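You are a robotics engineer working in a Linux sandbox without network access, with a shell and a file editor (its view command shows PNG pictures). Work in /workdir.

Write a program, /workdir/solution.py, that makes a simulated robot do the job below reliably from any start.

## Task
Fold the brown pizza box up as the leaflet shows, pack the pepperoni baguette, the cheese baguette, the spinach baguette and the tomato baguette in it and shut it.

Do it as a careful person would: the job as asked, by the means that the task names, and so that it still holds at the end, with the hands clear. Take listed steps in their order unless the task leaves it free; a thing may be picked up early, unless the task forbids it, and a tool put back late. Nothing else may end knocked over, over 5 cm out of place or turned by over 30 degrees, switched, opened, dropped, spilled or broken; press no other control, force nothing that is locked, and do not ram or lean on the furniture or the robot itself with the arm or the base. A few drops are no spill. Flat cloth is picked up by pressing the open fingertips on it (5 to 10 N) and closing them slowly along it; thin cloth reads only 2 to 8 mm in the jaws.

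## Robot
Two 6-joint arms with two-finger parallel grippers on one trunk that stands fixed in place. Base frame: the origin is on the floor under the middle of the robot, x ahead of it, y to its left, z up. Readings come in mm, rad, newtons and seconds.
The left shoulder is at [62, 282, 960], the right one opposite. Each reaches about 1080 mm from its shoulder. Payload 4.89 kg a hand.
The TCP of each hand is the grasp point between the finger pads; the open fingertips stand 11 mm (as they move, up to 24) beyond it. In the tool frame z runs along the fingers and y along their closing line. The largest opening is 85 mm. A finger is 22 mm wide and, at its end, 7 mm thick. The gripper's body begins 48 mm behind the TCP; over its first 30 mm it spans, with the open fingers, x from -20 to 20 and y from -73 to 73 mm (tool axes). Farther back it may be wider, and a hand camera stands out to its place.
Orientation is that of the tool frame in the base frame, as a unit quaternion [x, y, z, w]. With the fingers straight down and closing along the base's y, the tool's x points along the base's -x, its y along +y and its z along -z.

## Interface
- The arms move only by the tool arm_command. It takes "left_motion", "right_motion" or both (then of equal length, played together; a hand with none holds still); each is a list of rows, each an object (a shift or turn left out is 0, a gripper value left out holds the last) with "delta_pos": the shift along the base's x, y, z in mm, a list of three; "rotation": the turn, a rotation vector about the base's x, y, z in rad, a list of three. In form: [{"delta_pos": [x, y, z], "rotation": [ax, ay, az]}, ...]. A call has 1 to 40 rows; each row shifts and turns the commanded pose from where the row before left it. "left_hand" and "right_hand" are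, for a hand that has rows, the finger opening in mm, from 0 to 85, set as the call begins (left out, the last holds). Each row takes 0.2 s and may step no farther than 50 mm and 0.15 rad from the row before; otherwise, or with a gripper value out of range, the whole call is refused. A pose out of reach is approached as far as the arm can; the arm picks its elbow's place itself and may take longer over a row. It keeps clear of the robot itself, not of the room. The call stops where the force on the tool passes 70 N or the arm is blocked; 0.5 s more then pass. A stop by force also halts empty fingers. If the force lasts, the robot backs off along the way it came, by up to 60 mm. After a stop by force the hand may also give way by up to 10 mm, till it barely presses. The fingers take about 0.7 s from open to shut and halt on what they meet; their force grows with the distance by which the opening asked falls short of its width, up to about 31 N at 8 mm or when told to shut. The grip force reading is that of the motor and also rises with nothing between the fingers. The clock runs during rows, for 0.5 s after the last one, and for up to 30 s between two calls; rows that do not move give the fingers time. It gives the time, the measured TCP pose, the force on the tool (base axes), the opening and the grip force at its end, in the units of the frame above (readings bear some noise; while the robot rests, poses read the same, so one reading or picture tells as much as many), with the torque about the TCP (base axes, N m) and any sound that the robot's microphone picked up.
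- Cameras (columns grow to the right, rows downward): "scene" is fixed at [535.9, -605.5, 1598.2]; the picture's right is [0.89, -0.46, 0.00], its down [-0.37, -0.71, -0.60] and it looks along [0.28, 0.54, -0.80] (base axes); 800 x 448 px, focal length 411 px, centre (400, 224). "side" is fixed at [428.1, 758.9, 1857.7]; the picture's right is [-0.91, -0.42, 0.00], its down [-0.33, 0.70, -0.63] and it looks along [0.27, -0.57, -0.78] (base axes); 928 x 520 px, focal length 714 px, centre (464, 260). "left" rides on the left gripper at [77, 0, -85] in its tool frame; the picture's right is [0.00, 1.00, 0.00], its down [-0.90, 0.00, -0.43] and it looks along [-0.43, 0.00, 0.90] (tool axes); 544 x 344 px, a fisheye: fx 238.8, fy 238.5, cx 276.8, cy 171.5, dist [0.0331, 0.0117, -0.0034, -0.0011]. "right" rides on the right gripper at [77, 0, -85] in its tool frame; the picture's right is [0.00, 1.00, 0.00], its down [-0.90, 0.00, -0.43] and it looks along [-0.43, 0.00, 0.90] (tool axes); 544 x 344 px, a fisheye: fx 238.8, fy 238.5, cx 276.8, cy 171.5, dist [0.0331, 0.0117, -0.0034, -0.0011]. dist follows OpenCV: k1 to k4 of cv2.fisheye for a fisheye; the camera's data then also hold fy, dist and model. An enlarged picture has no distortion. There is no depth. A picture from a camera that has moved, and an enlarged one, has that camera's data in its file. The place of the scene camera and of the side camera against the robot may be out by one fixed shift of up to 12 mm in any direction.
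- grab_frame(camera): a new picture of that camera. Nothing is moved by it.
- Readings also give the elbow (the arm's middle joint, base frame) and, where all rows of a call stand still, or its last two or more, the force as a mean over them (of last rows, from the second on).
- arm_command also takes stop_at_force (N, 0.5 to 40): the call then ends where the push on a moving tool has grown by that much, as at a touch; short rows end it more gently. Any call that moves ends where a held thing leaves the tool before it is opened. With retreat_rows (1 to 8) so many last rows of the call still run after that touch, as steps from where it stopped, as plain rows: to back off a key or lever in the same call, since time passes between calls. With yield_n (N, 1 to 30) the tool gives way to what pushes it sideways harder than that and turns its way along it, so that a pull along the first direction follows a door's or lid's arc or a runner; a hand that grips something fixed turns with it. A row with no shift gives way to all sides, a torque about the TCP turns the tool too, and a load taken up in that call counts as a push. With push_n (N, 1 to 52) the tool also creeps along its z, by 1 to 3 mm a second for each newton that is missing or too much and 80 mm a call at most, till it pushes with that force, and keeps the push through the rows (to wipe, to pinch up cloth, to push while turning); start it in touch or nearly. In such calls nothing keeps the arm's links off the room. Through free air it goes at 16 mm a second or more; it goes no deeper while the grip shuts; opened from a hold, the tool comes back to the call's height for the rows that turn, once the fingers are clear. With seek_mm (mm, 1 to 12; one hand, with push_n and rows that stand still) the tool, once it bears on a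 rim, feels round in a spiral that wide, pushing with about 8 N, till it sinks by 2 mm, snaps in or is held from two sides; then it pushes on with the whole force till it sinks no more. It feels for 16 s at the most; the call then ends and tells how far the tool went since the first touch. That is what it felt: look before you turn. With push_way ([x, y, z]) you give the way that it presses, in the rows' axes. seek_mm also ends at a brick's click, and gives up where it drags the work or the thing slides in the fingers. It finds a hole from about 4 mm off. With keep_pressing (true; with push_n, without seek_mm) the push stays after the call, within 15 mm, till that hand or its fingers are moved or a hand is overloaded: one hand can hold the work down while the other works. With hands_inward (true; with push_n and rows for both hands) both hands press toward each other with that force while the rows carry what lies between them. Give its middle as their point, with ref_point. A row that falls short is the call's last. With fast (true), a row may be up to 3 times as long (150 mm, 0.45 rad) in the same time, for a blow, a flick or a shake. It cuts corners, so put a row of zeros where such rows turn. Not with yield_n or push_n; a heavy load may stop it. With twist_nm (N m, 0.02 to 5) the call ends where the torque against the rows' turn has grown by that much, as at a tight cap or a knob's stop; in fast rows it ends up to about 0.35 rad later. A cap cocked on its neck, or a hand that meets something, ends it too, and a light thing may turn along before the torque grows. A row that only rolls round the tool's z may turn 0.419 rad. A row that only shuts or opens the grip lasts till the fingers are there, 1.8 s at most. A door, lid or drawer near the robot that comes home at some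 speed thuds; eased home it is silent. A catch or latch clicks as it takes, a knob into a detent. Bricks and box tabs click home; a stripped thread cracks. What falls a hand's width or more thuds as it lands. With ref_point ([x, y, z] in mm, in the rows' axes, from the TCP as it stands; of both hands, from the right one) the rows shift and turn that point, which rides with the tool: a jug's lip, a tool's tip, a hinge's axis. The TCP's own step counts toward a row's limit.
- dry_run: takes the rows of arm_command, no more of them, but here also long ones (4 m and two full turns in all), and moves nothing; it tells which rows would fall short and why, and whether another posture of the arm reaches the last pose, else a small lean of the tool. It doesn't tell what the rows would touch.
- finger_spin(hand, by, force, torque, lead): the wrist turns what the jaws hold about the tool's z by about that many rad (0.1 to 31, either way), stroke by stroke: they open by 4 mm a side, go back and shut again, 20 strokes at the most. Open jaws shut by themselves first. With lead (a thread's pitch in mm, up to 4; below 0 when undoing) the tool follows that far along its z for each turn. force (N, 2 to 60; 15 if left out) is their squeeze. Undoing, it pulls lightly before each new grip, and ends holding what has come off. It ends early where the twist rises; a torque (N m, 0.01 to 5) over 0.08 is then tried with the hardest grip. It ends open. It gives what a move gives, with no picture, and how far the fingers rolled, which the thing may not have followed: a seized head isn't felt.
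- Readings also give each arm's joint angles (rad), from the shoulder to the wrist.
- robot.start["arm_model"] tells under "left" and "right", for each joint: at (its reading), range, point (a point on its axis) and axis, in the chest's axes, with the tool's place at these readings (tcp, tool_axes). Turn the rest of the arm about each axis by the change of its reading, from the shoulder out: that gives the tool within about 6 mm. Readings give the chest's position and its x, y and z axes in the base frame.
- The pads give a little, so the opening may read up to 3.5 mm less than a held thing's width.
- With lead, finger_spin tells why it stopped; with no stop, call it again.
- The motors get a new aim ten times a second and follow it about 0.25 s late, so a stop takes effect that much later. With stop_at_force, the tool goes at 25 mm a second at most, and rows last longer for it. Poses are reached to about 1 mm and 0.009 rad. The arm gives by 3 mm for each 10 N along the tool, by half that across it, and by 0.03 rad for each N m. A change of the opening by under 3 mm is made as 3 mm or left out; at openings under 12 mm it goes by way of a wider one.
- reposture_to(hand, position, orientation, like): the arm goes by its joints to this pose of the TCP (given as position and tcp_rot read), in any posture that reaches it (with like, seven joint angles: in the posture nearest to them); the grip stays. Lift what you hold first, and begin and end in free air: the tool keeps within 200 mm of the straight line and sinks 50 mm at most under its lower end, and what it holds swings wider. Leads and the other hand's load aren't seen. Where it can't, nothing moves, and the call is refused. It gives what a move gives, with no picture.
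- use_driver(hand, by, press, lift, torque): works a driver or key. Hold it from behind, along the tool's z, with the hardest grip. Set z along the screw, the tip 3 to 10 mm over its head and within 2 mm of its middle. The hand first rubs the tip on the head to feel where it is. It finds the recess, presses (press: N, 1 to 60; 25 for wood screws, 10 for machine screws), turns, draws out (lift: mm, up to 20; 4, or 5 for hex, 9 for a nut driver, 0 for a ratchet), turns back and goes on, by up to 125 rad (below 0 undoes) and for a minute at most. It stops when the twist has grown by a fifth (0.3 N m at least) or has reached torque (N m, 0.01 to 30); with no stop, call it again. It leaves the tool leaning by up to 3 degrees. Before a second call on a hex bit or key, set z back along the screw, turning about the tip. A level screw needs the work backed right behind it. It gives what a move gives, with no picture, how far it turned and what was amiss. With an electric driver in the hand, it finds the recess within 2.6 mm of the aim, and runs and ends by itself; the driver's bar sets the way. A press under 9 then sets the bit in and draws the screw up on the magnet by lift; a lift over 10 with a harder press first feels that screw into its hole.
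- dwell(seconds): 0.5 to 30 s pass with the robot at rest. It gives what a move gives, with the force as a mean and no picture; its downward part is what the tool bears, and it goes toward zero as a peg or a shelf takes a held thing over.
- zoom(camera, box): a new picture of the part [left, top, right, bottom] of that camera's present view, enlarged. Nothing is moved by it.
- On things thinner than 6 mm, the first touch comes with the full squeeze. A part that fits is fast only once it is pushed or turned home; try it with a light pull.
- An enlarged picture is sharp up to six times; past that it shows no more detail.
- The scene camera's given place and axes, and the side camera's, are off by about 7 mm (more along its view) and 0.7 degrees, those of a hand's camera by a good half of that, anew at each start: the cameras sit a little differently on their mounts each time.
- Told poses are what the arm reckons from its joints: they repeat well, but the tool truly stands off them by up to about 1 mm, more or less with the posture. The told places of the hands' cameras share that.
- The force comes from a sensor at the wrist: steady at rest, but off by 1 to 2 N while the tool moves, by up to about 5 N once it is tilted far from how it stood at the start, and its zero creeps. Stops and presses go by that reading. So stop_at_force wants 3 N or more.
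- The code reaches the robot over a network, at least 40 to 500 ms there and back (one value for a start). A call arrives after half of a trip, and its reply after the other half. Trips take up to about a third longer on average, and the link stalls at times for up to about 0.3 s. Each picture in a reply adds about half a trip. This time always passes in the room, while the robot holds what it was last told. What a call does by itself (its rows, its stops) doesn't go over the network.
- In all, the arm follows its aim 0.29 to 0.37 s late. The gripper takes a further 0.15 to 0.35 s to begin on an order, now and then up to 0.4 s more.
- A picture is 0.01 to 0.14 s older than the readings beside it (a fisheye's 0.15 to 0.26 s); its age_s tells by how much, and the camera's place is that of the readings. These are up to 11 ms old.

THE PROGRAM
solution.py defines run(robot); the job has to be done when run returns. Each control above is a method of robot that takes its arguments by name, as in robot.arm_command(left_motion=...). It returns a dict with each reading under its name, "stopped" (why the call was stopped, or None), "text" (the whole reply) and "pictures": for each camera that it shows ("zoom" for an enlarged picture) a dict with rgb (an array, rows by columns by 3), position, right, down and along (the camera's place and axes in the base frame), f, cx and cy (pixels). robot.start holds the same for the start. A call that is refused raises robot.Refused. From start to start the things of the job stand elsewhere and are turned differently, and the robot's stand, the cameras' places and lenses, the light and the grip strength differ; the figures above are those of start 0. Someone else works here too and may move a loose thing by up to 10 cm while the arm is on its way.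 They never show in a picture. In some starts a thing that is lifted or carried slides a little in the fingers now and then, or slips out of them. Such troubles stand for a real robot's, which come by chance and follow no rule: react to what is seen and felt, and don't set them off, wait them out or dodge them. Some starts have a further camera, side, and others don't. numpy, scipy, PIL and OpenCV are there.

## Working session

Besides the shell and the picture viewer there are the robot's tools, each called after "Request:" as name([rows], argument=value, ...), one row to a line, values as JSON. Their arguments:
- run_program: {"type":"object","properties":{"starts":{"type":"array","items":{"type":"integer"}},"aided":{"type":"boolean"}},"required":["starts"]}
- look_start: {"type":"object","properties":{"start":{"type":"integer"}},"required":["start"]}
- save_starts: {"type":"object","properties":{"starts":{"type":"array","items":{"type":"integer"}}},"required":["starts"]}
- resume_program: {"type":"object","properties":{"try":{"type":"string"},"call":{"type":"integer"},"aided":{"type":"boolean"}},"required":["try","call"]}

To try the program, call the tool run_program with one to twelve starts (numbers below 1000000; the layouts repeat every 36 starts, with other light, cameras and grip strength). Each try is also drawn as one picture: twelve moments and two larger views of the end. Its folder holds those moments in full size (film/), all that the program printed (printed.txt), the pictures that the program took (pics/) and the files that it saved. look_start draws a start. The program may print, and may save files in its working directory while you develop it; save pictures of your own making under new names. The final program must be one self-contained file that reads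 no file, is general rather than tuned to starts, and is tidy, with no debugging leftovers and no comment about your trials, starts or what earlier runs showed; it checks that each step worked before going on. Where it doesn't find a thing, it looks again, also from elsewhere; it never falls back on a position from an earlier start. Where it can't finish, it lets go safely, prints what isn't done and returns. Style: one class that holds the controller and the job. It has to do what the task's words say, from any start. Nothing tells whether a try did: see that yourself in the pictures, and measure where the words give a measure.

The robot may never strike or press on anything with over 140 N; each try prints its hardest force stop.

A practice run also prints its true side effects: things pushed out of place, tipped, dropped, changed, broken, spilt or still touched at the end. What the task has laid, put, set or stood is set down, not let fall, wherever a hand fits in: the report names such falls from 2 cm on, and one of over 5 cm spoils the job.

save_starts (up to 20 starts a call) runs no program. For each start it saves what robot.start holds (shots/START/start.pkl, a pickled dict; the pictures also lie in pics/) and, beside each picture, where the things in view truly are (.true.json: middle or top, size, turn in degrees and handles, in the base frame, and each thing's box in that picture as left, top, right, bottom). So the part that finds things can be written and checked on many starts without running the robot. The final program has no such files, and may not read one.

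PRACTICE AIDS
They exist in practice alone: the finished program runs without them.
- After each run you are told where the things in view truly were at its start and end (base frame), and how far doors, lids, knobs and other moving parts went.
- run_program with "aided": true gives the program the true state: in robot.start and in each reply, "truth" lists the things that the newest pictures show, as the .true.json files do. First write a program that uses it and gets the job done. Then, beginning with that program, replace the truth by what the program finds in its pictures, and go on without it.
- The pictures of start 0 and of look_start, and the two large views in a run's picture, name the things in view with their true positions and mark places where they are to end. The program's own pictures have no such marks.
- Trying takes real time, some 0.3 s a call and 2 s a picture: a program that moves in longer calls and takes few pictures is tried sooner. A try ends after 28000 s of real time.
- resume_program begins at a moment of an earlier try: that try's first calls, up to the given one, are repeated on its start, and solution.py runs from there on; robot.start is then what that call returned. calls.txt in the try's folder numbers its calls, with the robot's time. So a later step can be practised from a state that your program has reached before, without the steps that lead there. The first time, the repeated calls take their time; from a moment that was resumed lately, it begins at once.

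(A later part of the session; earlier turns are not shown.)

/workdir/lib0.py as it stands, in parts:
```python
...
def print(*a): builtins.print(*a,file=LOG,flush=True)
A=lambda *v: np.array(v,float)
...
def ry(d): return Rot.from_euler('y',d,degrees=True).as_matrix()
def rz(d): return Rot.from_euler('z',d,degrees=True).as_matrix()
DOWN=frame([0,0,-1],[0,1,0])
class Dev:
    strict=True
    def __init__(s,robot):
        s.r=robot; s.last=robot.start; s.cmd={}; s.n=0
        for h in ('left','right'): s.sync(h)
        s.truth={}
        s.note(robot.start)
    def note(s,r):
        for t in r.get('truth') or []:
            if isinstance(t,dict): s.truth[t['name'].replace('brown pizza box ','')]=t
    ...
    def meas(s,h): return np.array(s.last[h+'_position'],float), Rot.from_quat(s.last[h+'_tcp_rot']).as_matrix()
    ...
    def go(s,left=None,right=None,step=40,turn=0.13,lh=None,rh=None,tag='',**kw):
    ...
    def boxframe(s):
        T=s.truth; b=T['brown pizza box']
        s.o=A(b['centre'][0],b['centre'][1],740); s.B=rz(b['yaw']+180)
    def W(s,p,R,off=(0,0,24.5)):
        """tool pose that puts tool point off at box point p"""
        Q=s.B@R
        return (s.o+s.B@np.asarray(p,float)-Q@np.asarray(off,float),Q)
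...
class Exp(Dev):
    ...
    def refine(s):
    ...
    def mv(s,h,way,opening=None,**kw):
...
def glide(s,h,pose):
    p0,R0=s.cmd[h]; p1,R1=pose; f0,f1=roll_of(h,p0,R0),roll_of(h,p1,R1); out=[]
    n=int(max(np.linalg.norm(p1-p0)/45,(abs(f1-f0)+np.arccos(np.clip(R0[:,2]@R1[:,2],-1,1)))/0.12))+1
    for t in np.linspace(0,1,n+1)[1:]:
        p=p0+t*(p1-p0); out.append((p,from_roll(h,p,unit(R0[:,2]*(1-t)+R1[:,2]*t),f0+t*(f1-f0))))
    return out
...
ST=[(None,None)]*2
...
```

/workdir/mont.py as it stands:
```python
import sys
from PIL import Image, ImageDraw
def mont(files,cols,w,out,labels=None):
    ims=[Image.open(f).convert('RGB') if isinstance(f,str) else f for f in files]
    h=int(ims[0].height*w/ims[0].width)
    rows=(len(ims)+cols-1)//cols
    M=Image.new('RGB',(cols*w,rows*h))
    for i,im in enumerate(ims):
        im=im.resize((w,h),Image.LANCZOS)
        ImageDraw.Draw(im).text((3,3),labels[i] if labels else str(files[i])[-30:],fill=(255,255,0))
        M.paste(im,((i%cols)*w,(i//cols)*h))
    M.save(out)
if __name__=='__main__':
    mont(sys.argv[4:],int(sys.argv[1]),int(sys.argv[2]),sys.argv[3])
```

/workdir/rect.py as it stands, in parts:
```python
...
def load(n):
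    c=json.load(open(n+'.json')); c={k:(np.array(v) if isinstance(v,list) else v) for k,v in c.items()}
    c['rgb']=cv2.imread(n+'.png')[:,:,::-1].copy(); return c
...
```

View /workdir/v/a.png

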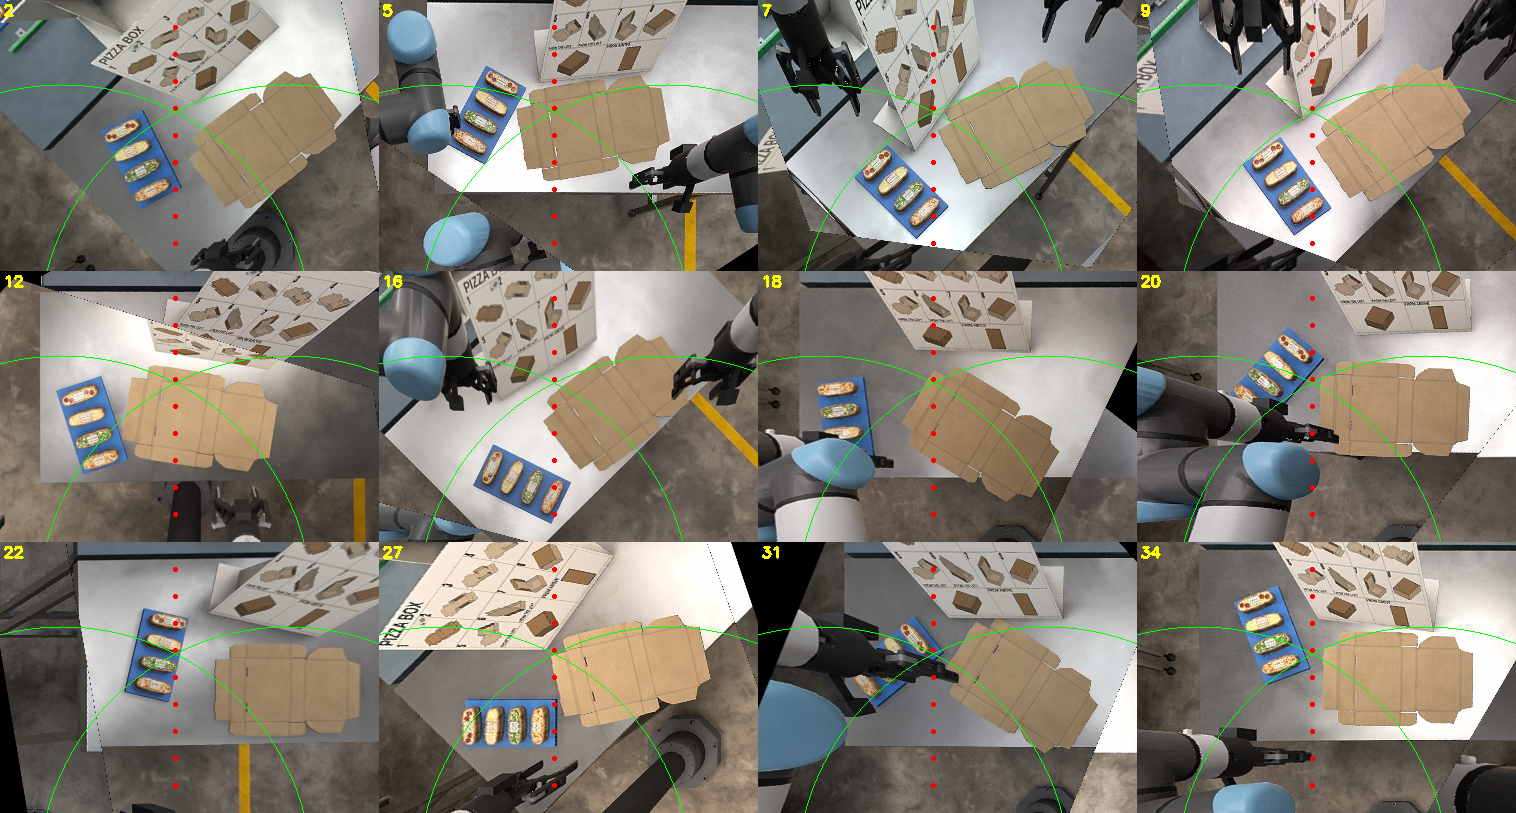

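```bash
cd /workdir && python3 - <<'EOF'
import pickle,numpy as np
from scipy.spatial.transform import Rotation as Rot
np.set_printoptions(precision=2,suppress=True,linewidth=200)
for s in range(0,36,2):
    d=pickle.load(open(f'shots/{s}/start.pkl','rb'))
    print(s,[ (np.round(d[h+'_position']).astype(int).tolist(), Rot.from_quat(d[h+'_tcp_rot']).as_matrix()[:,0].round(1).tolist(), round(Rot.from_quat(d[h+'_tcp_rot']).as_matrix()[2,2],2)) for h in ('left','right')], [(k,p['rgb'].shape[:2],round(p['f'])) for k,p in d['pictures'].items() if k in('left','scene')], np.round(d['chest position']))
print(d.keys()); print({k:v for k,v in d['pictures']['left'].items() if k!='rgb'}); print(d['arm_model']['left'])
EOF
```

```text
0 [([543, 292, 1007], [-1.0, 0.0, 0.0], np.float64(-1.0)), ([534, -170, 1044], [-1.0, 0.0, -0.0], np.float64(-1.0))] [('scene', (448, 800), 411), ('left', (344, 544), 239)] [ -0.   0. 960.]
2 [([528, 186, 1060], [-1.0, 0.0, 0.0], np.float64(-1.0)), ([570, -356, 999], [-1.0, 0.0, 0.0], np.float64(-1.0))] [('scene', (448, 800), 374), ('left', (344, 544), 239)] [  0.   0. 960.]
4 [([669, 320, 987], [-1.0, 0.0, 0.0], np.float64(-1.0)), ([560, -310, 1038], [-1.0, 0.0, 0.0], np.float64(-1.0))] [('scene', (448, 800), 615), ('left', (344, 544), 239)] [ -0.  -0. 960.]
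6 [([506, 330, 999], [-1.0, 0.0, 0.0], np.float64(-1.0)), ([547, -122, 1027], [-1.0, 0.0, 0.0], np.float64(-1.0))] [('scene', (448, 800), 476), ('left', (344, 544), 239)] [ -0.   0. 960.]
8 [([632, 327, 1048], [-1.0, 0.0, 0.0], np.float64(-1.0)), ([667, -243, 1015], [-1.0, -0.0, -0.0], np.float64(-1.0))] [('scene', (448, 800), 575), ('left', (344, 544), 239)] [ -0.   0. 960.]
10 [([581, 302, 1024], [-1.0, -0.0, -0.0], np.float64(-1.0)), ([573, -208, 1023], [-1.0, 0.0, 0.0], np.float64(-1.0))] [('scene', (448, 800), 424), ('left', (344, 544), 239)] [  0.  -0. 960.]
12 [([659, 445, 1034], [-1.0, 0.0, 0.0], np.float64(-1.0)), ([685, -186, 987], [-1.0, 0.0, 0.0], np.float64(-1.0))] [('scene', (448, 800), 470), ('left', (344, 544), 239)] [  0.   0. 960.]
14 [([589, 247, 1053], [-1.0, 0.0, 0.0], np.float64(-1.0)), ([534, -169, 1014], [-1.0, 0.0, 0.0], np.float64(-1.0))] [('scene', (448, 800), 608), ('left', (344, 544), 239)] [  0.  -0. 960.]
16 [([623, 230, 1038], [-1.0, 0.0, 0.0], np.float64(-1.0)), ([629, -316, 1057], [-1.0, -0.0, -0.0], np.float64(-1.0))] [('scene', (448, 800), 479), ('left', (344, 544), 239)] [  0.  -0. 960.]
18 [([571, 463, 1073], [-1.0, -0.0, -0.0], np.float64(-1.0)), ([559, -40, 1028], [-1.0, 0.0, 0.0], np.float64(-1.0))] [('scene', (448, 800), 388), ('left', (344, 544), 239)] [  0.   0. 960.]
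20 [([666, 296, 1080], [-1.0, 0.0, 0.0], np.float64(-1.0)), ([626, -249, 1019], [-1.0, 0.0, 0.0], np.float64(-1.0))] [('scene', (448, 800), 428), ('left', (344, 544), 239)] [  0.  -0. 960.]
22 [([409, 568, 1133], [-1.0, 0.0, 0.0], np.float64(-1.0)), ([481, -353, 996], [-1.0, 0.0, 0.0], np.float64(-1.0))] [('scene', (448, 800), 615), ('left', (344, 544), 239)] [ -0.   0. 960.]
24 [([642, 415, 1063], [-1.0, 0.0, -0.0], np.float64(-1.0)), ([551, -105, 1062], [-1.0, 0.0, -0.0], np.float64(-1.0))] [('scene', (448, 800), 435), ('left', (344, 544), 239)] [  0.   0. 960.]
26 [([616, 257, 995], [-1.0, 0.0, 0.0], np.float64(-1.0)), ([507, -239, 1055], [-1.0, 0.0, 0.0], np.float64(-1.0))] [('scene', (448, 800), 566), ('left', (344, 544), 239)] [  0.   0. 960.]
28 [([541, 285, 1041], [-1.0, 0.0, -0.0], np.float64(-1.0)), ([712, -328, 1006], [-1.0, 0.0, 0.0], np.float64(-1.0))] [('scene', (448, 800), 612), ('left', (344, 544), 239)] [  0.  -0. 960.]
30 [([676, 311, 1003], [-1.0, -0.0, -0.0], np.float64(-1.0)), ([610, -307, 995], [-1.0, 0.0, 0.0], np.float64(-1.0))] [('scene', (448, 800), 535), ('left', (344, 544), 239)] [ -0.  -0. 960.]
32 [([655, 235, 1045], [-1.0, -0.0, -0.0], np.float64(-1.0)), ([558, -309, 1032], [-1.0, 0.0, 0.0], np.float64(-1.0))] [('scene', (448, 800), 593), ('left', (344, 544), 239)] [  0.  -0. 960.]
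34 [([557, 254, 1030], [-1.0, -0.0, -0.0], np.float64(-1.0)), ([521, -205, 1072], [-1.0, 0.0, 0.0], np.float64(-1.0))] [('scene', (448, 800), 425), ('left', (344, 544), 239)] [ -0.   0. 960.]
dict_keys(['stopped', 'text', 't', 'left_position', 'left_tcp_rot', 'left_force', 'left_ft_torque', 'left_opening', 'left_finger_force', 'left_joint angles', 'left_elbow', 'right_position', 'right_tcp_rot', 'right_force', 'right_ft_torque', 'right_opening', 'right_finger_force', 'right_joint angles', 'right_elbow', 'chest position', 'chest axes', 'pictures', 'arm_model'])
{'position': array([ 480.4,  253.4, 1115.9]), 'right': array([0., 1., 0.]), 'down': array([ 0.9 , -0.  ,  0.43]), 'along': array([ 0.43,  0.  , -0.9 ]), 'f': 238.8, 'cx': 276.8, 'cy': 171.5, 'fy': 238.5, 'dist': array([ 0.03,  0.01, -0.  , -0.  ]), 'model': 'fisheye', 'age_s': 0.173}
{'at': [0.06475, 0.07208, 0.0, 1.78704, 1.86, 1.57062, 0.06562], 'range': [[-2.96706, 2.96706], [-1.65806, 1.95477], [0.0, 0.0], [0.03491, 2.86234], [-1.15192, 4.76475], [-2.96706, 2.96706], [-3.05433, 3.05433]], 'point': [[60.0, 420.0, 0.0], [51.1, 282.3, 0.0], [51.1, 282.3, 0.0], [90.1, 411.0, 423.9], [465.2, 386.7, 312.4], [456.9, 260.0, 312.4], [556.8, 253.5, 212.5]], 'axis': [[0.0, 0.0, -1.0], [0.0647, 0.9979, 0.0], [0.0, 0.0, 0.0], [0.0647, 0.9979, 0.0], [-0.0647, -0.9979, 0.0], [0.9979, -0.0647, 0.0009], [-0.0009, 0.0002, 1.0]], 'slides': [False, False, False, False, False, False, False], 'tcp': [556.9, 253.5, 70.4], 'tool_axes': [[-1.0, -0.001, -0.0009], [-0.001, 1.0, -0.0002], [0.0009, -0.0002, -1.0]]}
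```

```bash
cd /workdir
cat > s1.py <<'EOF'
import pickle
@guard
def run(robot):
    d=Exp(robot); rec=[]
    def shot(h,tag):
        r=robot.grab_frame(camera=h); d.note(r); rec.append(dict(tag=tag,hand=h,pic=r['pictures'][h],truth=r.get('truth'),pose=d.meas(h),other=d.meas('left' if h=='right' else 'right')))
    R=ry(-10)@DOWN
    for k,(x,y,z) in enumerate(((520,280,1120),(600,200,1100))):
        d.go(left=[(A(x,y,z),R)]+ST,right=[(A(x,-y,z),R)]+ST); shot('left',f's{k}'); shot('right',f's{k}')
    d.boxframe(); d.refine()
    park={'left':(A(450,420,1100),DOWN),'right':(A(450,-520,1100),DOWN)}
    for h,o in (('left','right'),('right','left')):
        d.mv(o,d.glide(o,park[o]))
        sg=1 if h=='left' else -1
        for k,(yaw,X,Y,z) in enumerate(((-80,-50,40,270),(0,-30,20,200),(80,-50,20,270))):
            d.mv(h,d.glide(h,d.W((X,Y if sg>0 else -Y-100,z),rz(yaw)@DOWN))+ST*2); shot(h,f'c{k}')
    pickle.dump((rec,d.truth),open('rec.pkl','wb'))
EOF
sed 's/strict=True/strict=False/' lib0.py | cat - s1.py > solution.py
```

```text
(no output)
```

Request:
run_program(starts=[2,7,12,18,22,27,34,16], aided=true)

```text
start 2: the program ran to its end; ended at 35 s after 23 calls; force stops 0; side effects: none; picture: runs/048_start2/film.png
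truly, at the start (base frame, mm): brown pizza box middle [769.0, -273.0, 741.0], turned -144.0 degrees; pepperoni baguette middle [850.0, 180.0, 757.0], turned 118.0 degrees; brown pizza box inside top [770.0, -275.0, 743.0], turned -144.0 degrees; cheese baguette middle [779.0, 145.0, 757.0], turned 113.0 degrees; spinach baguette middle [707.0, 109.0, 757.0], turned 117.0 degrees; tomato baguette middle [635.0, 74.0, 757.0], turned 115.0 degrees; brown pizza box right side middle [652.0, -359.0, 741.0], turned to 0.0 degrees (shut 90.0, open 0.0); brown pizza box right front ear middle [585.0, -268.0, 741.0], turned to -0.0 degrees (shut 90.0, open 0.0); brown pizza box right back ear middle [718.0, -450.0, 741.0], turned to 0.0 degrees (shut 90.0, open 0.0); brown pizza box front wall middle [702.0, -182.0, 741.0], turned to -0.0 degrees (shut 90.0, open 0.0); brown pizza box wall top middle [684.0, -158.0, 741.0], turned to -0.0 degrees (shut 90.0, open 0.0); brown pizza box inner wall middle [667.0, -134.0, 741.0], turned to -0.0 degrees (shut 90.0, open 0.0); brown pizza box back wall middle [836.0, -365.0, 741.0], turned to -0.0 degrees (shut 90.0, open 0.0); brown pizza box right lid wing middle [793.0, -534.0, 741.0], turned to 0.0 degrees (shut 90.0, open 0.0); baguette board middle [743.0, 127.0, 744.0], turned 116.0 degrees; brown pizza box lid middle [900.0, -452.0, 741.0], turned to 0.0 degrees (shut 90.0, open 0.0)
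truly, at the end (base frame, mm): brown pizza box middle [769.0, -273.0, 741.0], turned -144.0 degrees; pepperoni baguette middle [850.0, 180.0, 757.0], turned 118.0 degrees; brown pizza box inside top [770.0, -275.0, 743.0], turned -144.0 degrees; cheese baguette middle [779.0, 145.0, 757.0], turned 113.0 degrees; spinach baguette middle [707.0, 109.0, 757.0], turned 117.0 degrees; tomato baguette middle [635.0, 74.0, 757.0], turned 115.0 degrees; brown pizza box back wall middle [836.0, -365.0, 741.0], turned to -0.0 degrees (shut 90.0, open 0.0); brown pizza box right back ear middle [718.0, -450.0, 741.0], turned to 0.0 degrees (shut 90.0, open 0.0); brown pizza box lid middle [900.0, -452.0, 741.0], turned to 0.0 degrees (shut 90.0, open 0.0); brown pizza box right lid wing middle [793.0, -534.0, 741.0], turned to 0.0 degrees (shut 90.0, open 0.0); brown pizza box right side middle [652.0, -359.0, 741.0], turned to 0.0 degrees (shut 90.0, open 0.0); brown pizza box left back ear middle [953.0, -278.0, 741.0], turned to 0.0 degrees (shut 90.0, open 0.0); brown pizza box lid flap middle [961.0, -535.0, 741.0], turned to 0.0 degrees (shut 90.0, open 0.0); brown pizza box left lid wing middle [1011.0, -375.0, 741.0], turned to 0.0 degrees (shut 90.0, open 0.0); brown pizza box left side middle [887.0, -187.0, 741.0], turned to 0.0 degrees (shut 90.0, open 0.0); brown pizza box front wall middle [702.0, -182.0, 741.0], turned to -0.0 degrees (shut 90.0, open 0.0)
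truly, parts that move: brown pizza box right side turns from 90 (shut) to 0 (open) degrees: 0 at the start, 0 to 0 on the way, 0 at the end; brown pizza box right front ear turns from 90 (shut) to 0 (open) degrees: -0 at the start, -0 to -0 on the way, -0 at the end; brown pizza box right back ear turns from 90 (shut) to 0 (open) degrees: 0 at the start, 0 to 0 on the way, 0 at the end; brown pizza box front wall turns from 90 (shut) to 0 (open) degrees: -0 at the start, -0 to -0 on the way, -0 at the end; brown pizza box wall top turns from 90 (shut) to 0 (open) degrees: -0 at the start, -0 to -0 on the way, -0 at the end; brown pizza box inner wall turns from 90 (shut) to 0 (open) degrees: -0 at the start, -0 to -0 on the way, -0 at the end; brown pizza box back wall turns from 90 (shut) to 0 (open) degrees: -0 at the start, -0 to -0 on the way, -0 at the end; brown pizza box right lid wing turns from 90 (shut) to 0 (open) degrees: 0 at the start, 0 to 0 on the way, 0 at the end

start 7: the program ran to its end; ended at 39 s after 23 calls; force stops 0; side effects: none; picture: runs/048_start7/film.png
truly, at the start (base frame, mm): brown pizza box middle [809.0, -248.0, 741.0], turned -152.0 degrees; pepperoni baguette middle [672.0, 199.0, 757.0], turned 137.0 degrees; brown pizza box inside top [810.0, -250.0, 743.0], turned -152.0 degrees; cheese baguette middle [615.0, 142.0, 757.0], turned 132.0 degrees; spinach baguette middle [559.0, 86.0, 757.0], turned 136.0 degrees; tomato baguette middle [502.0, 29.0, 757.0], turned 134.0 degrees; baguette board middle [587.0, 114.0, 744.0], turned 135.0 degrees; brown pizza box right side middle [680.0, -316.0, 741.0], turned to 0.0 degrees (shut 90.0, open 0.0); brown pizza box right front ear middle [628.0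, -216.0, 741.0], turned to -0.0 degrees (shut 90.0, open 0.0); brown pizza box right back ear middle [732.0, -415.0, 741.0], turned to 0.0 degrees (shut 90.0, open 0.0); brown pizza box front wall middle [757.0, -148.0, 741.0], turned to -0.0 degrees (shut 90.0, open 0.0); brown pizza box back wall middle [862.0, -349.0, 741.0], turned to -0.0 degrees (shut 90.0, open 0.0); brown pizza box wall top middle [743.0, -121.0, 741.0], turned to -0.0 degrees (shut 90.0, open 0.0); brown pizza box inner wall middle [729.0, -95.0, 741.0], turned to -0.0 degrees (shut 90.0, open 0.0); brown pizza box right lid wing middle [793.0, -510.0, 741.0], turned to 0.0 degrees (shut 90.0, open 0.0); brown pizza box lid middle [912.0, -444.0, 741.0], turned to 0.0 degrees (shut 90.0, open 0.0)
truly, at the end (base frame, mm): brown pizza box middle [809.0, -248.0, 741.0], turned -152.0 degrees; pepperoni baguette middle [672.0, 199.0, 757.0], turned 137.0 degrees; brown pizza box inside top [810.0, -250.0, 743.0], turned -152.0 degrees; cheese baguette middle [615.0, 142.0, 757.0], turned 132.0 degrees; spinach baguette middle [559.0, 86.0, 757.0], turned 136.0 degrees; tomato baguette middle [502.0, 29.0, 757.0], turned 134.0 degrees; brown pizza box back wall middle [862.0, -349.0, 741.0], turned to -0.0 degrees (shut 90.0, open 0.0); brown pizza box right back ear middle [732.0, -415.0, 741.0], turned to 0.0 degrees (shut 90.0, open 0.0); brown pizza box lid middle [912.0, -444.0, 741.0], turned to 0.0 degrees (shut 90.0, open 0.0); brown pizza box right lid wing middle [793.0, -510.0, 741.0], turned to 0.0 degrees (shut 90.0, open 0.0); brown pizza box right side middle [680.0, -316.0, 741.0], turned to 0.0 degrees (shut 90.0, open 0.0); brown pizza box left back ear middle [990.0, -281.0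, 741.0], turned to 0.0 degrees (shut 90.0, open 0.0); brown pizza box lid flap middle [960.0, -536.0, 741.0], turned to 0.0 degrees (shut 90.0, open 0.0); brown pizza box left lid wing middle [1033.0, -385.0, 741.0], turned to 0.0 degrees (shut 90.0, open 0.0); brown pizza box left side middle [938.0, -181.0, 741.0], turned to 0.0 degrees (shut 90.0, open 0.0); brown pizza box front wall middle [757.0, -148.0, 741.0], turned to -0.0 degrees (shut 90.0, open 0.0)
truly, parts that move: brown pizza box right side turns from 90 (shut) to 0 (open) degrees: 0 at the start, 0 to 0 on the way, 0 at the end; brown pizza box right front ear turns from 90 (shut) to 0 (open) degrees: -0 at the start, -0 to -0 on the way, -0 at the end; brown pizza box right back ear turns from 90 (shut) to 0 (open) degrees: 0 at the start, 0 to 0 on the way, 0 at the end; brown pizza box front wall turns from 90 (shut) to 0 (open) degrees: -0 at the start, -0 to -0 on the way, -0 at the end; brown pizza box back wall turns from 90 (shut) to 0 (open) degrees: -0 at the start, -0 to -0 on the way, -0 at the end; brown pizza box wall top turns from 90 (shut) to 0 (open) degrees: -0 at the start, -0 to -0 on the way, -0 at the end; brown pizza box inner wall turns from 90 (shut) to 0 (open) degrees: -0 at the start, -0 to -0 on the way, -0 at the end; brown pizza box right lid wing turns from 90 (shut) to 0 (open) degrees: 0 at the start, 0 to 0 on the way, 0 at the end

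start 12: the program ran to its end; ended at 45 s after 20 calls; force stops 0; side effects: none; picture: runs/048_start12/film.png
truly, at the start (base frame, mm): brown pizza box middle [770.0, -15.0, 741.0], turned 171.0 degrees; pepperoni baguette middle [857.0, 343.0, 757.0], turned 110.0 degrees; brown pizza box inside top [769.0, -16.0, 743.0], turned 171.0 degrees; cheese baguette middle [781.0, 318.0, 757.0], turned 105.0 degrees; spinach baguette middle [705.0, 294.0, 757.0], turned 109.0 degrees; tomato baguette middle [628.0, 269.0, 757.0], turned 107.0 degrees; brown pizza box lid middle [733.0, -233.0, 741.0], turned to 0.0 degrees (shut 90.0, open 0.0); brown pizza box back wall middle [751.0, -126.0, 741.0], turned to -0.0 degrees (shut 90.0, open 0.0); brown pizza box right lid wing middle [599.0, -214.0, 741.0], turned to 0.0 degrees (shut 90.0, open 0.0); brown pizza box right back ear middle [607.0, -102.0, 741.0], turned to 0.0 degrees (shut 90.0, open 0.0); brown pizza box lid flap middle [716.0, -335.0, 741.0], turned to 0.0 degrees (shut 90.0, open 0.0); brown pizza box left lid wing middle [866.0, -259.0, 741.0], turned to 0.0 degrees (shut 90.0, open 0.0); brown pizza box right side middle [626.0, 9.0, 741.0], turned to 0.0 degrees (shut 90.0, open 0.0); brown pizza box left back ear middle [894.0, -150.0, 741.0], turned to 0.0 degrees (shut 90.0, open 0.0); baguette board middle [743.0, 306.0, 744.0], turned 108.0 degrees; brown pizza box left side middle [913.0, -39.0, 741.0], turned to 0.0 degrees (shut 90.0, open 0.0)
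truly, at the end (base frame, mm): brown pizza box middle [770.0, -15.0, 741.0], turned 171.0 degrees; pepperoni baguette middle [857.0, 343.0, 757.0], turned 110.0 degrees; brown pizza box inside top [769.0, -16.0, 743.0], turned 171.0 degrees; cheese baguette middle [781.0, 318.0, 757.0], turned 105.0 degrees; spinach baguette middle [705.0, 294.0, 757.0], turned 109.0 degrees; tomato baguette middle [628.0, 269.0, 757.0], turned 107.0 degrees; brown pizza box back wall middle [751.0, -126.0, 741.0], turned to -0.0 degrees (shut 90.0, open 0.0); brown pizza box right back ear middle [607.0, -102.0, 741.0], turned to 0.0 degrees (shut 90.0, open 0.0); brown pizza box lid middle [733.0, -233.0, 741.0], turned to 0.0 degrees (shut 90.0, open 0.0); brown pizza box right lid wing middle [599.0, -214.0, 741.0], turned to 0.0 degrees (shut 90.0, open 0.0); brown pizza box right side middle [626.0, 9.0, 741.0], turned to 0.0 degrees (shut 90.0, open 0.0); brown pizza box left back ear middle [894.0, -150.0, 741.0], turned to 0.0 degrees (shut 90.0, open 0.0); brown pizza box lid flap middle [716.0, -335.0, 741.0], turned to 0.0 degrees (shut 90.0, open 0.0); brown pizza box left lid wing middle [866.0, -259.0, 741.0], turned to 0.0 degrees (shut 90.0, open 0.0); brown pizza box left side middle [913.0, -39.0, 741.0], turned to 0.0 degrees (shut 90.0, open 0.0); brown pizza box front wall middle [788.0, 97.0, 741.0], turned to -0.0 degrees (shut 90.0, open 0.0)
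truly, parts that move: brown pizza box lid turns from 90 (shut) to 0 (open) degrees: 0 at the start, 0 to 0 on the way, 0 at the end; brown pizza box back wall turns from 90 (shut) to 0 (open) degrees: -0 at the start, -0 to -0 on the way, -0 at the end; brown pizza box right lid wing turns from 90 (shut) to 0 (open) degrees: 0 at the start, 0 to 0 on the way, 0 at the end; brown pizza box right back ear turns from 90 (shut) to 0 (open) degrees: 0 at the start, 0 to 0 on the way, 0 at the end; brown pizza box lid flap turns from 90 (shut) to 0 (open) degrees: 0 at the start, 0 to 0 on the way, 0 at the end; brown pizza box left lid wing turns from 90 (shut) to 0 (open) degrees: 0 at the start, 0 to 0 on the way, 0 at the end; brown pizza box right side turns from 90 (shut) to 0 (open) degrees: 0 at the start, 0 to 0 on the way, 0 at the end; brown pizza box left back ear turns from 90 (shut) to 0 (open) degrees: 0 at the start, 0 to 0 on the way, 0 at the end

start 18: the program ran to its end; ended at 40 s after 20 calls; force stops 0; side effects: none; picture: runs/048_start18/film.png
truly, at the start (base frame, mm): brown pizza box middle [725.0, -110.0, 741.0], turned 148.0 degrees; pepperoni baguette middle [611.0, 305.0, 757.0], turned -80.0 degrees; brown pizza box inside top [724.0, -111.0, 743.0], turned 148.0 degrees; cheese baguette middle [691.0, 315.0, 757.0], turned -85.0 degrees; spinach baguette middle [770.0, 326.0, 757.0], turned -81.0 degrees; tomato baguette middle [849.0, 336.0, 757.0], turned -83.0 degrees; brown pizza box right side middle [601.0, -34.0, 741.0], turned to 0.0 degrees (shut 90.0, open 0.0); brown pizza box right back ear middle [542.0, -130.0, 741.0], turned to 0.0 degrees (shut 90.0, open 0.0); brown pizza box right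 front ear middle [659.0, 62.0, 741.0], turned to -0.0 degrees (shut 90.0, open 0.0); brown pizza box back wall middle [666.0, -206.0, 741.0], turned to -0.0 degrees (shut 90.0, open 0.0); brown pizza box right lid wing middle [492.0, -231.0, 741.0], turned to 0.0 degrees (shut 90.0, open 0.0); brown pizza box front wall middle [784.0, -13.0, 741.0], turned to -0.0 degrees (shut 90.0, open 0.0); brown pizza box wall top middle [800.0, 12.0, 741.0], turned to -0.0 degrees (shut 90.0, open 0.0); brown pizza box lid middle [609.0, -299.0, 741.0], turned to -0.0 degrees (shut 90.0, open 0.0); brown pizza box inner wall middle [815.0, 37.0, 741.0], turned to -0.0 degrees (shut 90.0, open 0.0); baguette board middle [730.0, 321.0, 744.0], turned -82.0 degrees
truly, at the end (base frame, mm): brown pizza box middle [725.0, -110.0, 741.0], turned 148.0 degrees; pepperoni baguette middle [611.0, 305.0, 757.0], turned -80.0 degrees; brown pizza box inside top [724.0, -111.0, 743.0], turned 148.0 degrees; cheese baguette middle [691.0, 315.0, 757.0], turned -85.0 degrees; spinach baguette middle [770.0, 326.0, 757.0], turned -81.0 degrees; tomato baguette middle [849.0, 336.0, 757.0], turned -83.0 degrees; brown pizza box back wall middle [666.0, -206.0, 741.0], turned to -0.0 degrees (shut 90.0, open 0.0); brown pizza box right back ear middle [542.0, -130.0, 741.0], turned to 0.0 degrees (shut 90.0, open 0.0); brown pizza box lid middle [609.0, -299.0, 741.0], turned to -0.0 degrees (shut 90.0, open 0.0); brown pizza box right lid wing middle [492.0, -231.0, 741.0], turned to 0.0 degrees (shut 90.0, open 0.0); brown pizza box right side middle [601.0, -34.0, 741.0], turned to 0.0 degrees (shut 90.0, open 0.0); brown pizza box left back ear middle [790.0, -282.0, 741.0], turned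 to 0.0 degrees (shut 90.0, open 0.0); brown pizza box lid flap middle [555.0, -387.0, 741.0], turned to 0.0 degrees (shut 90.0, open 0.0); brown pizza box left lid wing middle [722.0, -372.0, 741.0], turned to 0.0 degrees (shut 90.0, open 0.0); brown pizza box left side middle [849.0, -186.0, 741.0], turned to 0.0 degrees (shut 90.0, open 0.0); brown pizza box front wall middle [784.0, -13.0, 741.0], turned to -0.0 degrees (shut 90.0, open 0.0)
truly, parts that move: brown pizza box right side turns from 90 (shut) to 0 (open) degrees: 0 at the start, 0 to 0 on the way, 0 at the end; brown pizza box right back ear turns from 90 (shut) to 0 (open) degrees: 0 at the start, 0 to 0 on the way, 0 at the end; brown pizza box right front ear turns from 90 (shut) to 0 (open) degrees: -0 at the start, -0 to -0 on the way, -0 at the end; brown pizza box back wall turns from 90 (shut) to 0 (open) degrees: -0 at the start, -0 to -0 on the way, -0 at the end; brown pizza box right lid wing turns from 90 (shut) to 0 (open) degrees: 0 at the start, 0 to 0 on the way, 0 at the end; brown pizza box front wall turns from 90 (shut) to 0 (open) degrees: -0 at the start, -0 to -0 on the way, -0 at the end; brown pizza box wall top turns from 90 (shut) to 0 (open) degrees: -0 at the start, -0 to -0 on the way, -0 at the end; brown pizza box lid turns from 90 (shut) to 0 (open) degrees: -0 at the start, -0 to -0 on the way, -0 at the end

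start 22: the program ran to its end; ended at 35 s after 23 calls; force stops 0; side effects: none; picture: runs/048_start22/film.png
truly, at the start (base frame, mm): brown pizza box middle [733.0, -357.0, 741.0], turned 179.0 degrees; pepperoni baguette middle [986.0, 35.0, 757.0], turned 78.0 degrees; brown pizza box inside top [733.0, -359.0, 743.0], turned 179.0 degrees; cheese baguette middle [908.0, 55.0, 757.0], turned 73.0 degrees; spinach baguette middle [830.0, 74.0, 757.0], turned 77.0 degrees; tomato baguette middle [753.0, 93.0, 757.0], turned 75.0 degrees; brown pizza box right side middle [587.0, -354.0, 741.0], turned to 0.0 degrees (shut 90.0, open 0.0); brown pizza box right back ear middle [584.0, -466.0, 741.0], turned to 0.0 degrees (shut 90.0, open 0.0); brown pizza box right front ear middle [590.0, -241.0, 741.0], turned to -0.0 degrees (shut 90.0, open 0.0); brown pizza box right lid wing middle [592.0, -579.0, 741.0], turned to 0.0 degrees (shut 90.0, open 0.0); brown pizza box back wall middle [730.0, -471.0, 741.0], turned to -0.0 degrees (shut 90.0, open 0.0); brown pizza box front wall middle [735.0, -244.0, 741.0], turned to -0.0 degrees (shut 90.0, open 0.0); brown pizza box wall top middle [736.0, -214.0, 741.0], turned to -0.0 degrees (shut 90.0, open 0.0); brown pizza box inner wall middle [737.0, -185.0, 741.0], turned to -0.0 degrees (shut 90.0, open 0.0); brown pizza box lid middle [727.0, -579.0, 741.0], turned to 0.0 degrees (shut 90.0, open 0.0)
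truly, at the end (base frame, mm): brown pizza box middle [733.0, -357.0, 741.0], turned 179.0 degrees; pepperoni baguette middle [986.0, 35.0, 757.0], turned 78.0 degrees; brown pizza box inside top [733.0, -359.0, 743.0], turned 179.0 degrees; cheese baguette middle [908.0, 55.0, 757.0], turned 73.0 degrees; spinach baguette middle [830.0, 74.0, 757.0], turned 77.0 degrees; tomato baguette middle [753.0, 93.0, 757.0], turned 75.0 degrees; brown pizza box back wall middle [730.0, -471.0, 741.0], turned to -0.0 degrees (shut 90.0, open 0.0); brown pizza box right back ear middle [584.0, -466.0, 741.0], turned to 0.0 degrees (shut 90.0, open 0.0); brown pizza box lid middle [727.0, -579.0, 741.0], turned to 0.0 degrees (shut 90.0, open 0.0); brown pizza box right lid wing middle [592.0, -579.0, 741.0], turned to 0.0 degrees (shut 90.0, open 0.0); brown pizza box right side middle [587.0, -354.0, 741.0], turned to 0.0 degrees (shut 90.0, open 0.0); brown pizza box left back ear middle [875.0, -473.0, 741.0], turned to 0.0 degrees (shut 90.0, open 0.0); brown pizza box lid flap middle [725.0, -682.0, 741.0], turned to 0.0 degrees (shut 90.0, open 0.0); brown pizza box left lid wing middle [862.0, -585.0, 741.0], turned to 0.0 degrees (shut 90.0, open 0.0); brown pizza box left side middle [878.0, -361.0, 741.0], turned to 0.0 degrees (shut 90.0, open 0.0); brown pizza box front wall middle [735.0, -244.0, 741.0], turned to -0.0 degrees (shut 90.0, open 0.0)
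truly, parts that move: brown pizza box right side turns from 90 (shut) to 0 (open) degrees: 0 at the start, 0 to 0 on the way, 0 at the end; brown pizza box right back ear turns from 90 (shut) to 0 (open) degrees: 0 at the start, 0 to 0 on the way, 0 at the end; brown pizza box right front ear turns from 90 (shut) to 0 (open) degrees: -0 at the start, -0 to -0 on the way, -0 at the end; brown pizza box right lid wing turns from 90 (shut) to 0 (open) degrees: 0 at the start, 0 to 0 on the way, 0 at the end; brown pizza box back wall turns from 90 (shut) to 0 (open) degrees: -0 at the start, -0 to -0 on the way, -0 at the end; brown pizza box front wall turns from 90 (shut) to 0 (open) degrees: -0 at the start, -0 to -0 on the way, -0 at the end; brown pizza box wall top turns from 90 (shut) to 0 (open) degrees: -0 at the start, -0 to -0 on the way, -0 at the end; brown pizza box inner wall turns from 90 (shut) to 0 (open) degrees: -0 at the start, -0 to -0 on the way, -0 at the end

start 27: the program ran to its end; ended at 40 s after 23 calls; force stops 0; side effects: none; picture: runs/048_start27/film.png
truly, at the start (base frame, mm): brown pizza box middle [818.0, -234.0, 741.0], turned -167.0 degrees; pepperoni baguette middle [643.0, 242.0, 757.0], turned -178.0 degrees; brown pizza box inside top [818.0, -236.0, 743.0], turned -167.0 degrees; cheese baguette middle [643.0, 162.0, 757.0], turned 177.0 degrees; spinach baguette middle [643.0, 82.0, 757.0], turned -179.0 degrees; tomato baguette middle [642.0, 2.0, 757.0], turned 179.0 degrees; baguette board middle [643.0, 122.0, 744.0], turned 180.0 degrees; brown pizza box right back ear middle [701.0, -376.0, 741.0], turned to 0.0 degrees (shut 90.0, open 0.0); brown pizza box right side middle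 [676.0, -266.0, 741.0], turned to 0.0 degrees (shut 90.0, open 0.0); brown pizza box right lid wing middle [736.0, -483.0, 741.0], turned to 0.0 degrees (shut 90.0, open 0.0); brown pizza box back wall middle [843.0, -345.0, 741.0], turned to -0.0 degrees (shut 90.0, open 0.0); brown pizza box right front ear middle [651.0, -157.0, 741.0], turned to -0.0 degrees (shut 90.0, open 0.0); brown pizza box lid middle [867.0, -450.0, 741.0], turned to -0.0 degrees (shut 90.0, open 0.0); brown pizza box front wall middle [793.0, -124.0, 741.0], turned to -0.0 degrees (shut 90.0, open 0.0); brown pizza box wall top middle [787.0, -95.0, 741.0], turned to -0.0 degrees (shut 90.0, open 0.0); brown pizza box inner wall middle [780.0, -66.0, 741.0], turned to -0.0 degrees (shut 90.0, open 0.0)
truly, at the end (base frame, mm): brown pizza box middle [818.0, -234.0, 741.0], turned -167.0 degrees; pepperoni baguette middle [643.0, 242.0, 757.0], turned -178.0 degrees; brown pizza box inside top [818.0, -236.0, 743.0], turned -167.0 degrees; cheese baguette middle [643.0, 162.0, 757.0], turned 177.0 degrees; spinach baguette middle [643.0, 82.0, 757.0], turned -179.0 degrees; tomato baguette middle [642.0, 2.0, 757.0], turned 179.0 degrees; brown pizza box back wall middle [843.0, -345.0, 741.0], turned to -0.0 degrees (shut 90.0, open 0.0); brown pizza box right back ear middle [701.0, -376.0, 741.0], turned to 0.0 degrees (shut 90.0, open 0.0); brown pizza box lid middle [867.0, -450.0, 741.0], turned to -0.0 degrees (shut 90.0, open 0.0); brown pizza box right lid wing middle [736.0, -483.0, 741.0], turned to 0.0 degrees (shut 90.0, open 0.0); brown pizza box right side middle [676.0, -266.0, 741.0], turned to 0.0 degrees (shut 90.0, open 0.0); brown pizza box left back ear middle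 [985.0, -312.0, 741.0], turned to 0.0 degrees (shut 90.0, open 0.0); brown pizza box lid flap middle [889.0, -551.0, 741.0], turned to 0.0 degrees (shut 90.0, open 0.0); brown pizza box left lid wing middle [999.0, -424.0, 741.0], turned to 0.0 degrees (shut 90.0, open 0.0); brown pizza box left side middle [960.0, -202.0, 741.0], turned to 0.0 degrees (shut 90.0, open 0.0); brown pizza box front wall middle [793.0, -124.0, 741.0], turned to -0.0 degrees (shut 90.0, open 0.0)
truly, parts that move: brown pizza box right back ear turns from 90 (shut) to 0 (open) degrees: 0 at the start, 0 to 0 on the way, 0 at the end; brown pizza box right side turns from 90 (shut) to 0 (open) degrees: 0 at the start, 0 to 0 on the way, 0 at the end; brown pizza box right lid wing turns from 90 (shut) to 0 (open) degrees: 0 at the start, 0 to 0 on the way, 0 at the end; brown pizza box back wall turns from 90 (shut) to 0 (open) degrees: -0 at the start, -0 to -0 on the way, -0 at the end; brown pizza box right front ear turns from 90 (shut) to 0 (open) degrees: -0 at the start, -0 to -0 on the way, -0 at the end; brown pizza box lid turns from 90 (shut) to 0 (open) degrees: -0 at the start, -0 to -0 on the way, -0 at the end; brown pizza box front wall turns from 90 (shut) to 0 (open) degrees: -0 at the start, -0 to -0 on the way, -0 at the end; brown pizza box wall top turns from 90 (shut) to 0 (open) degrees: -0 at the start, -0 to -0 on the way, -0 at the end

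start 34: the program ran to its end; ended at 34 s after 23 calls; force stops 0; side effects: none; picture: runs/048_start34/film.png
truly, at the start (base frame, mm): brown pizza box middle [806.0, -251.0, 741.0], turned 179.0 degrees; pepperoni baguette middle [1076.0, 172.0, 757.0], turned 113.0 degrees; brown pizza box inside top [806.0, -253.0, 743.0], turned 179.0 degrees; cheese baguette middle [1002.0, 143.0, 757.0], turned 108.0 degrees; spinach baguette middle [927.0, 115.0, 757.0], turned 112.0 degrees; tomato baguette middle [852.0, 87.0, 757.0], turned 110.0 degrees; brown pizza box right side middle [661.0, -249.0, 741.0], turned to 0.0 degrees (shut 90.0, open 0.0); brown pizza box right front ear middle [663.0, -136.0, 741.0], turned to -0.0 degrees (shut 90.0, open 0.0); brown pizza box right back ear middle [659.0, -361.0, 741.0], turned to 0.0 degrees (shut 90.0, open 0.0); brown pizza box front wall middle [808.0, -138.0, 741.0], turned to -0.0 degrees (shut 90.0, open 0.0); brown pizza box wall top middle [809.0, -108.0, 741.0], turned to -0.0 degrees (shut 90.0, open 0.0); brown pizza box right lid wing middle [667.0, -474.0, 741.0], turned to 0.0 degrees (shut 90.0, open 0.0)
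truly, at the end (base frame, mm): brown pizza box middle [806.0, -251.0, 741.0], turned 179.0 degrees; pepperoni baguette middle [1076.0, 172.0, 757.0], turned 113.0 degrees; brown pizza box inside top [806.0, -253.0, 743.0], turned 179.0 degrees; cheese baguette middle [1002.0, 143.0, 757.0], turned 108.0 degrees; spinach baguette middle [927.0, 115.0, 757.0], turned 112.0 degrees; tomato baguette middle [852.0, 87.0, 757.0], turned 110.0 degrees; brown pizza box back wall middle [804.0, -364.0, 741.0], turned to -0.0 degrees (shut 90.0, open 0.0); brown pizza box right back ear middle [659.0, -361.0, 741.0], turned to 0.0 degrees (shut 90.0, open 0.0); brown pizza box lid middle [803.0, -472.0, 741.0], turned to 0.0 degrees (shut 90.0, open 0.0); brown pizza box right lid wing middle [667.0, -474.0, 741.0], turned to 0.0 degrees (shut 90.0, open 0.0); brown pizza box right side middle [661.0, -249.0, 741.0], turned to 0.0 degrees (shut 90.0, open 0.0); brown pizza box left back ear middle [950.0, -366.0, 741.0], turned to 0.0 degrees (shut 90.0, open 0.0); brown pizza box lid flap middle [801.0, -576.0, 741.0], turned to 0.0 degrees (shut 90.0, open 0.0); brown pizza box left lid wing middle [938.0, -478.0, 741.0], turned to 0.0 degrees (shut 90.0, open 0.0); brown pizza box left side middle [952.0, -254.0, 741.0], turned to 0.0 degrees (shut 90.0, open 0.0); brown pizza box front wall middle [808.0, -138.0, 741.0], turned to -0.0 degrees (shut 90.0, open 0.0)
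truly, parts that move: brown pizza box right side turns from 90 (shut) to 0 (open) degrees: 0 at the start, 0 to 0 on the way, 0 at the end; brown pizza box right front ear turns from 90 (shut) to 0 (open) degrees: -0 at the start, -0 to -0 on the way, -0 at the end; brown pizza box right back ear turns from 90 (shut) to 0 (open) degrees: 0 at the start, 0 to 0 on the way, 0 at the end; brown pizza box front wall turns from 90 (shut) to 0 (open) degrees: -0 at the start, -0 to -0 on the way, -0 at the end; brown pizza box wall top turns from 90 (shut) to 0 (open) degrees: -0 at the start, -0 to -0 on the way, -0 at the end; brown pizza box right lid wing turns from 90 (shut) to 0 (open) degrees: 0 at the start, 0 to 0 on the way, 0 at the end; brown pizza box inner wall turns from 90 (shut) to 0 (open) degrees: -0 at the start, -0 to -0 on the way, -0 at the end; brown pizza box back wall turns from 90 (shut) to 0 (open) degrees: -0 at the start, -0 to -0 on the way, -0 at the end

start 16: the program ran to its end; ended at 33 s after 23 calls; force stops 0; side effects: none; picture: runs/048_start16/film.png
truly, at the start (base frame, mm): brown pizza box middle [782.0, -188.0, 741.0], turned -142.0 degrees; pepperoni baguette middle [568.0, 221.0, 757.0], turned 156.0 degrees; brown pizza box inside top [783.0, -189.0, 743.0], turned -142.0 degrees; cheese baguette middle [533.0, 149.0, 757.0], turned 151.0 degrees; spinach baguette middle [498.0, 77.0, 757.0], turned 155.0 degrees; tomato baguette middle [464.0, 5.0, 757.0], turned 153.0 degrees; brown pizza box right side middle [667.0, -277.0, 741.0], turned to 0.0 degrees (shut 90.0, open 0.0); baguette board middle [516.0, 113.0, 744.0], turned 154.0 degrees; brown pizza box right back ear middle [736.0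, -366.0, 741.0], turned to 0.0 degrees (shut 90.0, open 0.0); brown pizza box right front ear middle [598.0, -188.0, 741.0], turned to -0.0 degrees (shut 90.0, open 0.0); brown pizza box back wall middle [852.0, -277.0, 741.0], turned to -0.0 degrees (shut 90.0, open 0.0); brown pizza box right lid wing middle [813.0, -448.0, 741.0], turned to 0.0 degrees (shut 90.0, open 0.0); brown pizza box front wall middle [713.0, -98.0, 741.0], turned to -0.0 degrees (shut 90.0, open 0.0); brown pizza box wall top middle [694.0, -75.0, 741.0], turned to -0.0 degrees (shut 90.0, open 0.0); brown pizza box inner wall middle [676.0, -52.0, 741.0], turned to -0.0 degrees (shut 90.0, open 0.0); brown pizza box lid middle [918.0, -363.0, 741.0], turned to 0.0 degrees (shut 90.0, open 0.0)
truly, at the end (base frame, mm): brown pizza box middle [782.0, -188.0, 741.0], turned -142.0 degrees; pepperoni baguette middle [568.0, 221.0, 757.0], turned 156.0 degrees; brown pizza box inside top [783.0, -189.0, 743.0], turned -142.0 degrees; cheese baguette middle [533.0, 149.0, 757.0], turned 151.0 degrees; spinach baguette middle [498.0, 77.0, 757.0], turned 155.0 degrees; tomato baguette middle [464.0, 5.0, 757.0], turned 153.0 degrees; brown pizza box back wall middle [852.0, -277.0, 741.0], turned to -0.0 degrees (shut 90.0, open 0.0); brown pizza box right back ear middle [736.0, -366.0, 741.0], turned to 0.0 degrees (shut 90.0, open 0.0); brown pizza box lid middle [918.0, -363.0, 741.0], turned to 0.0 degrees (shut 90.0, open 0.0); brown pizza box right lid wing middle [813.0, -448.0, 741.0], turned to 0.0 degrees (shut 90.0, open 0.0); brown pizza box right side middle [667.0, -277.0, 741.0], turned to 0.0 degrees (shut 90.0, open 0.0); brown pizza box left back ear middle [966.0, -188.0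, 741.0], turned to 0.0 degrees (shut 90.0, open 0.0); brown pizza box lid flap middle [981.0, -444.0, 741.0], turned to 0.0 degrees (shut 90.0, open 0.0); brown pizza box left lid wing middle [1027.0, -282.0, 741.0], turned to 0.0 degrees (shut 90.0, open 0.0); brown pizza box left side middle [897.0, -99.0, 741.0], turned to 0.0 degrees (shut 90.0, open 0.0); brown pizza box front wall middle [713.0, -98.0, 741.0], turned to -0.0 degrees (shut 90.0, open 0.0)
truly, parts that move: brown pizza box right side turns from 90 (shut) to 0 (open) degrees: 0 at the start, 0 to 0 on the way, 0 at the end; brown pizza box right back ear turns from 90 (shut) to 0 (open) degrees: 0 at the start, 0 to 0 on the way, 0 at the end; brown pizza box right front ear turns from 90 (shut) to 0 (open) degrees: -0 at the start, -0 to -0 on the way, -0 at the end; brown pizza box back wall turns from 90 (shut) to 0 (open) degrees: -0 at the start, -0 to -0 on the way, -0 at the end; brown pizza box right lid wing turns from 90 (shut) to 0 (open) degrees: 0 at the start, 0 to 0 on the way, 0 at the end; brown pizza box front wall turns from 90 (shut) to 0 (open) degrees: -0 at the start, -0 to -0 on the way, -0 at the end; brown pizza box wall top turns from 90 (shut) to 0 (open) degrees: -0 at the start, -0 to -0 on the way, -0 at the end; brown pizza box inner wall turns from 90 (shut) to 0 (open) degrees: -0 at the start, -0 to -0 on the way, -0 at the end
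```

```bash
cd /workdir
python3 - <<'EOF'
import pickle
from PIL import Image
from mont import mont
rec,T=pickle.load(open('runs/048_start7/rec.pkl','rb'))
rec2,T=pickle.load(open('runs/048_start34/rec.pkl','rb'))
ims=[rec[i] for i in (0,1,2,5,6,8)]+[rec2[i] for i in (0,3,7)]
mont([Image.fromarray(r['pic']['rgb']) for r in ims],3,480,'v/m.png',[r['hand']+r['tag'] for r in ims])
EOF
```

```text
(no output)
```

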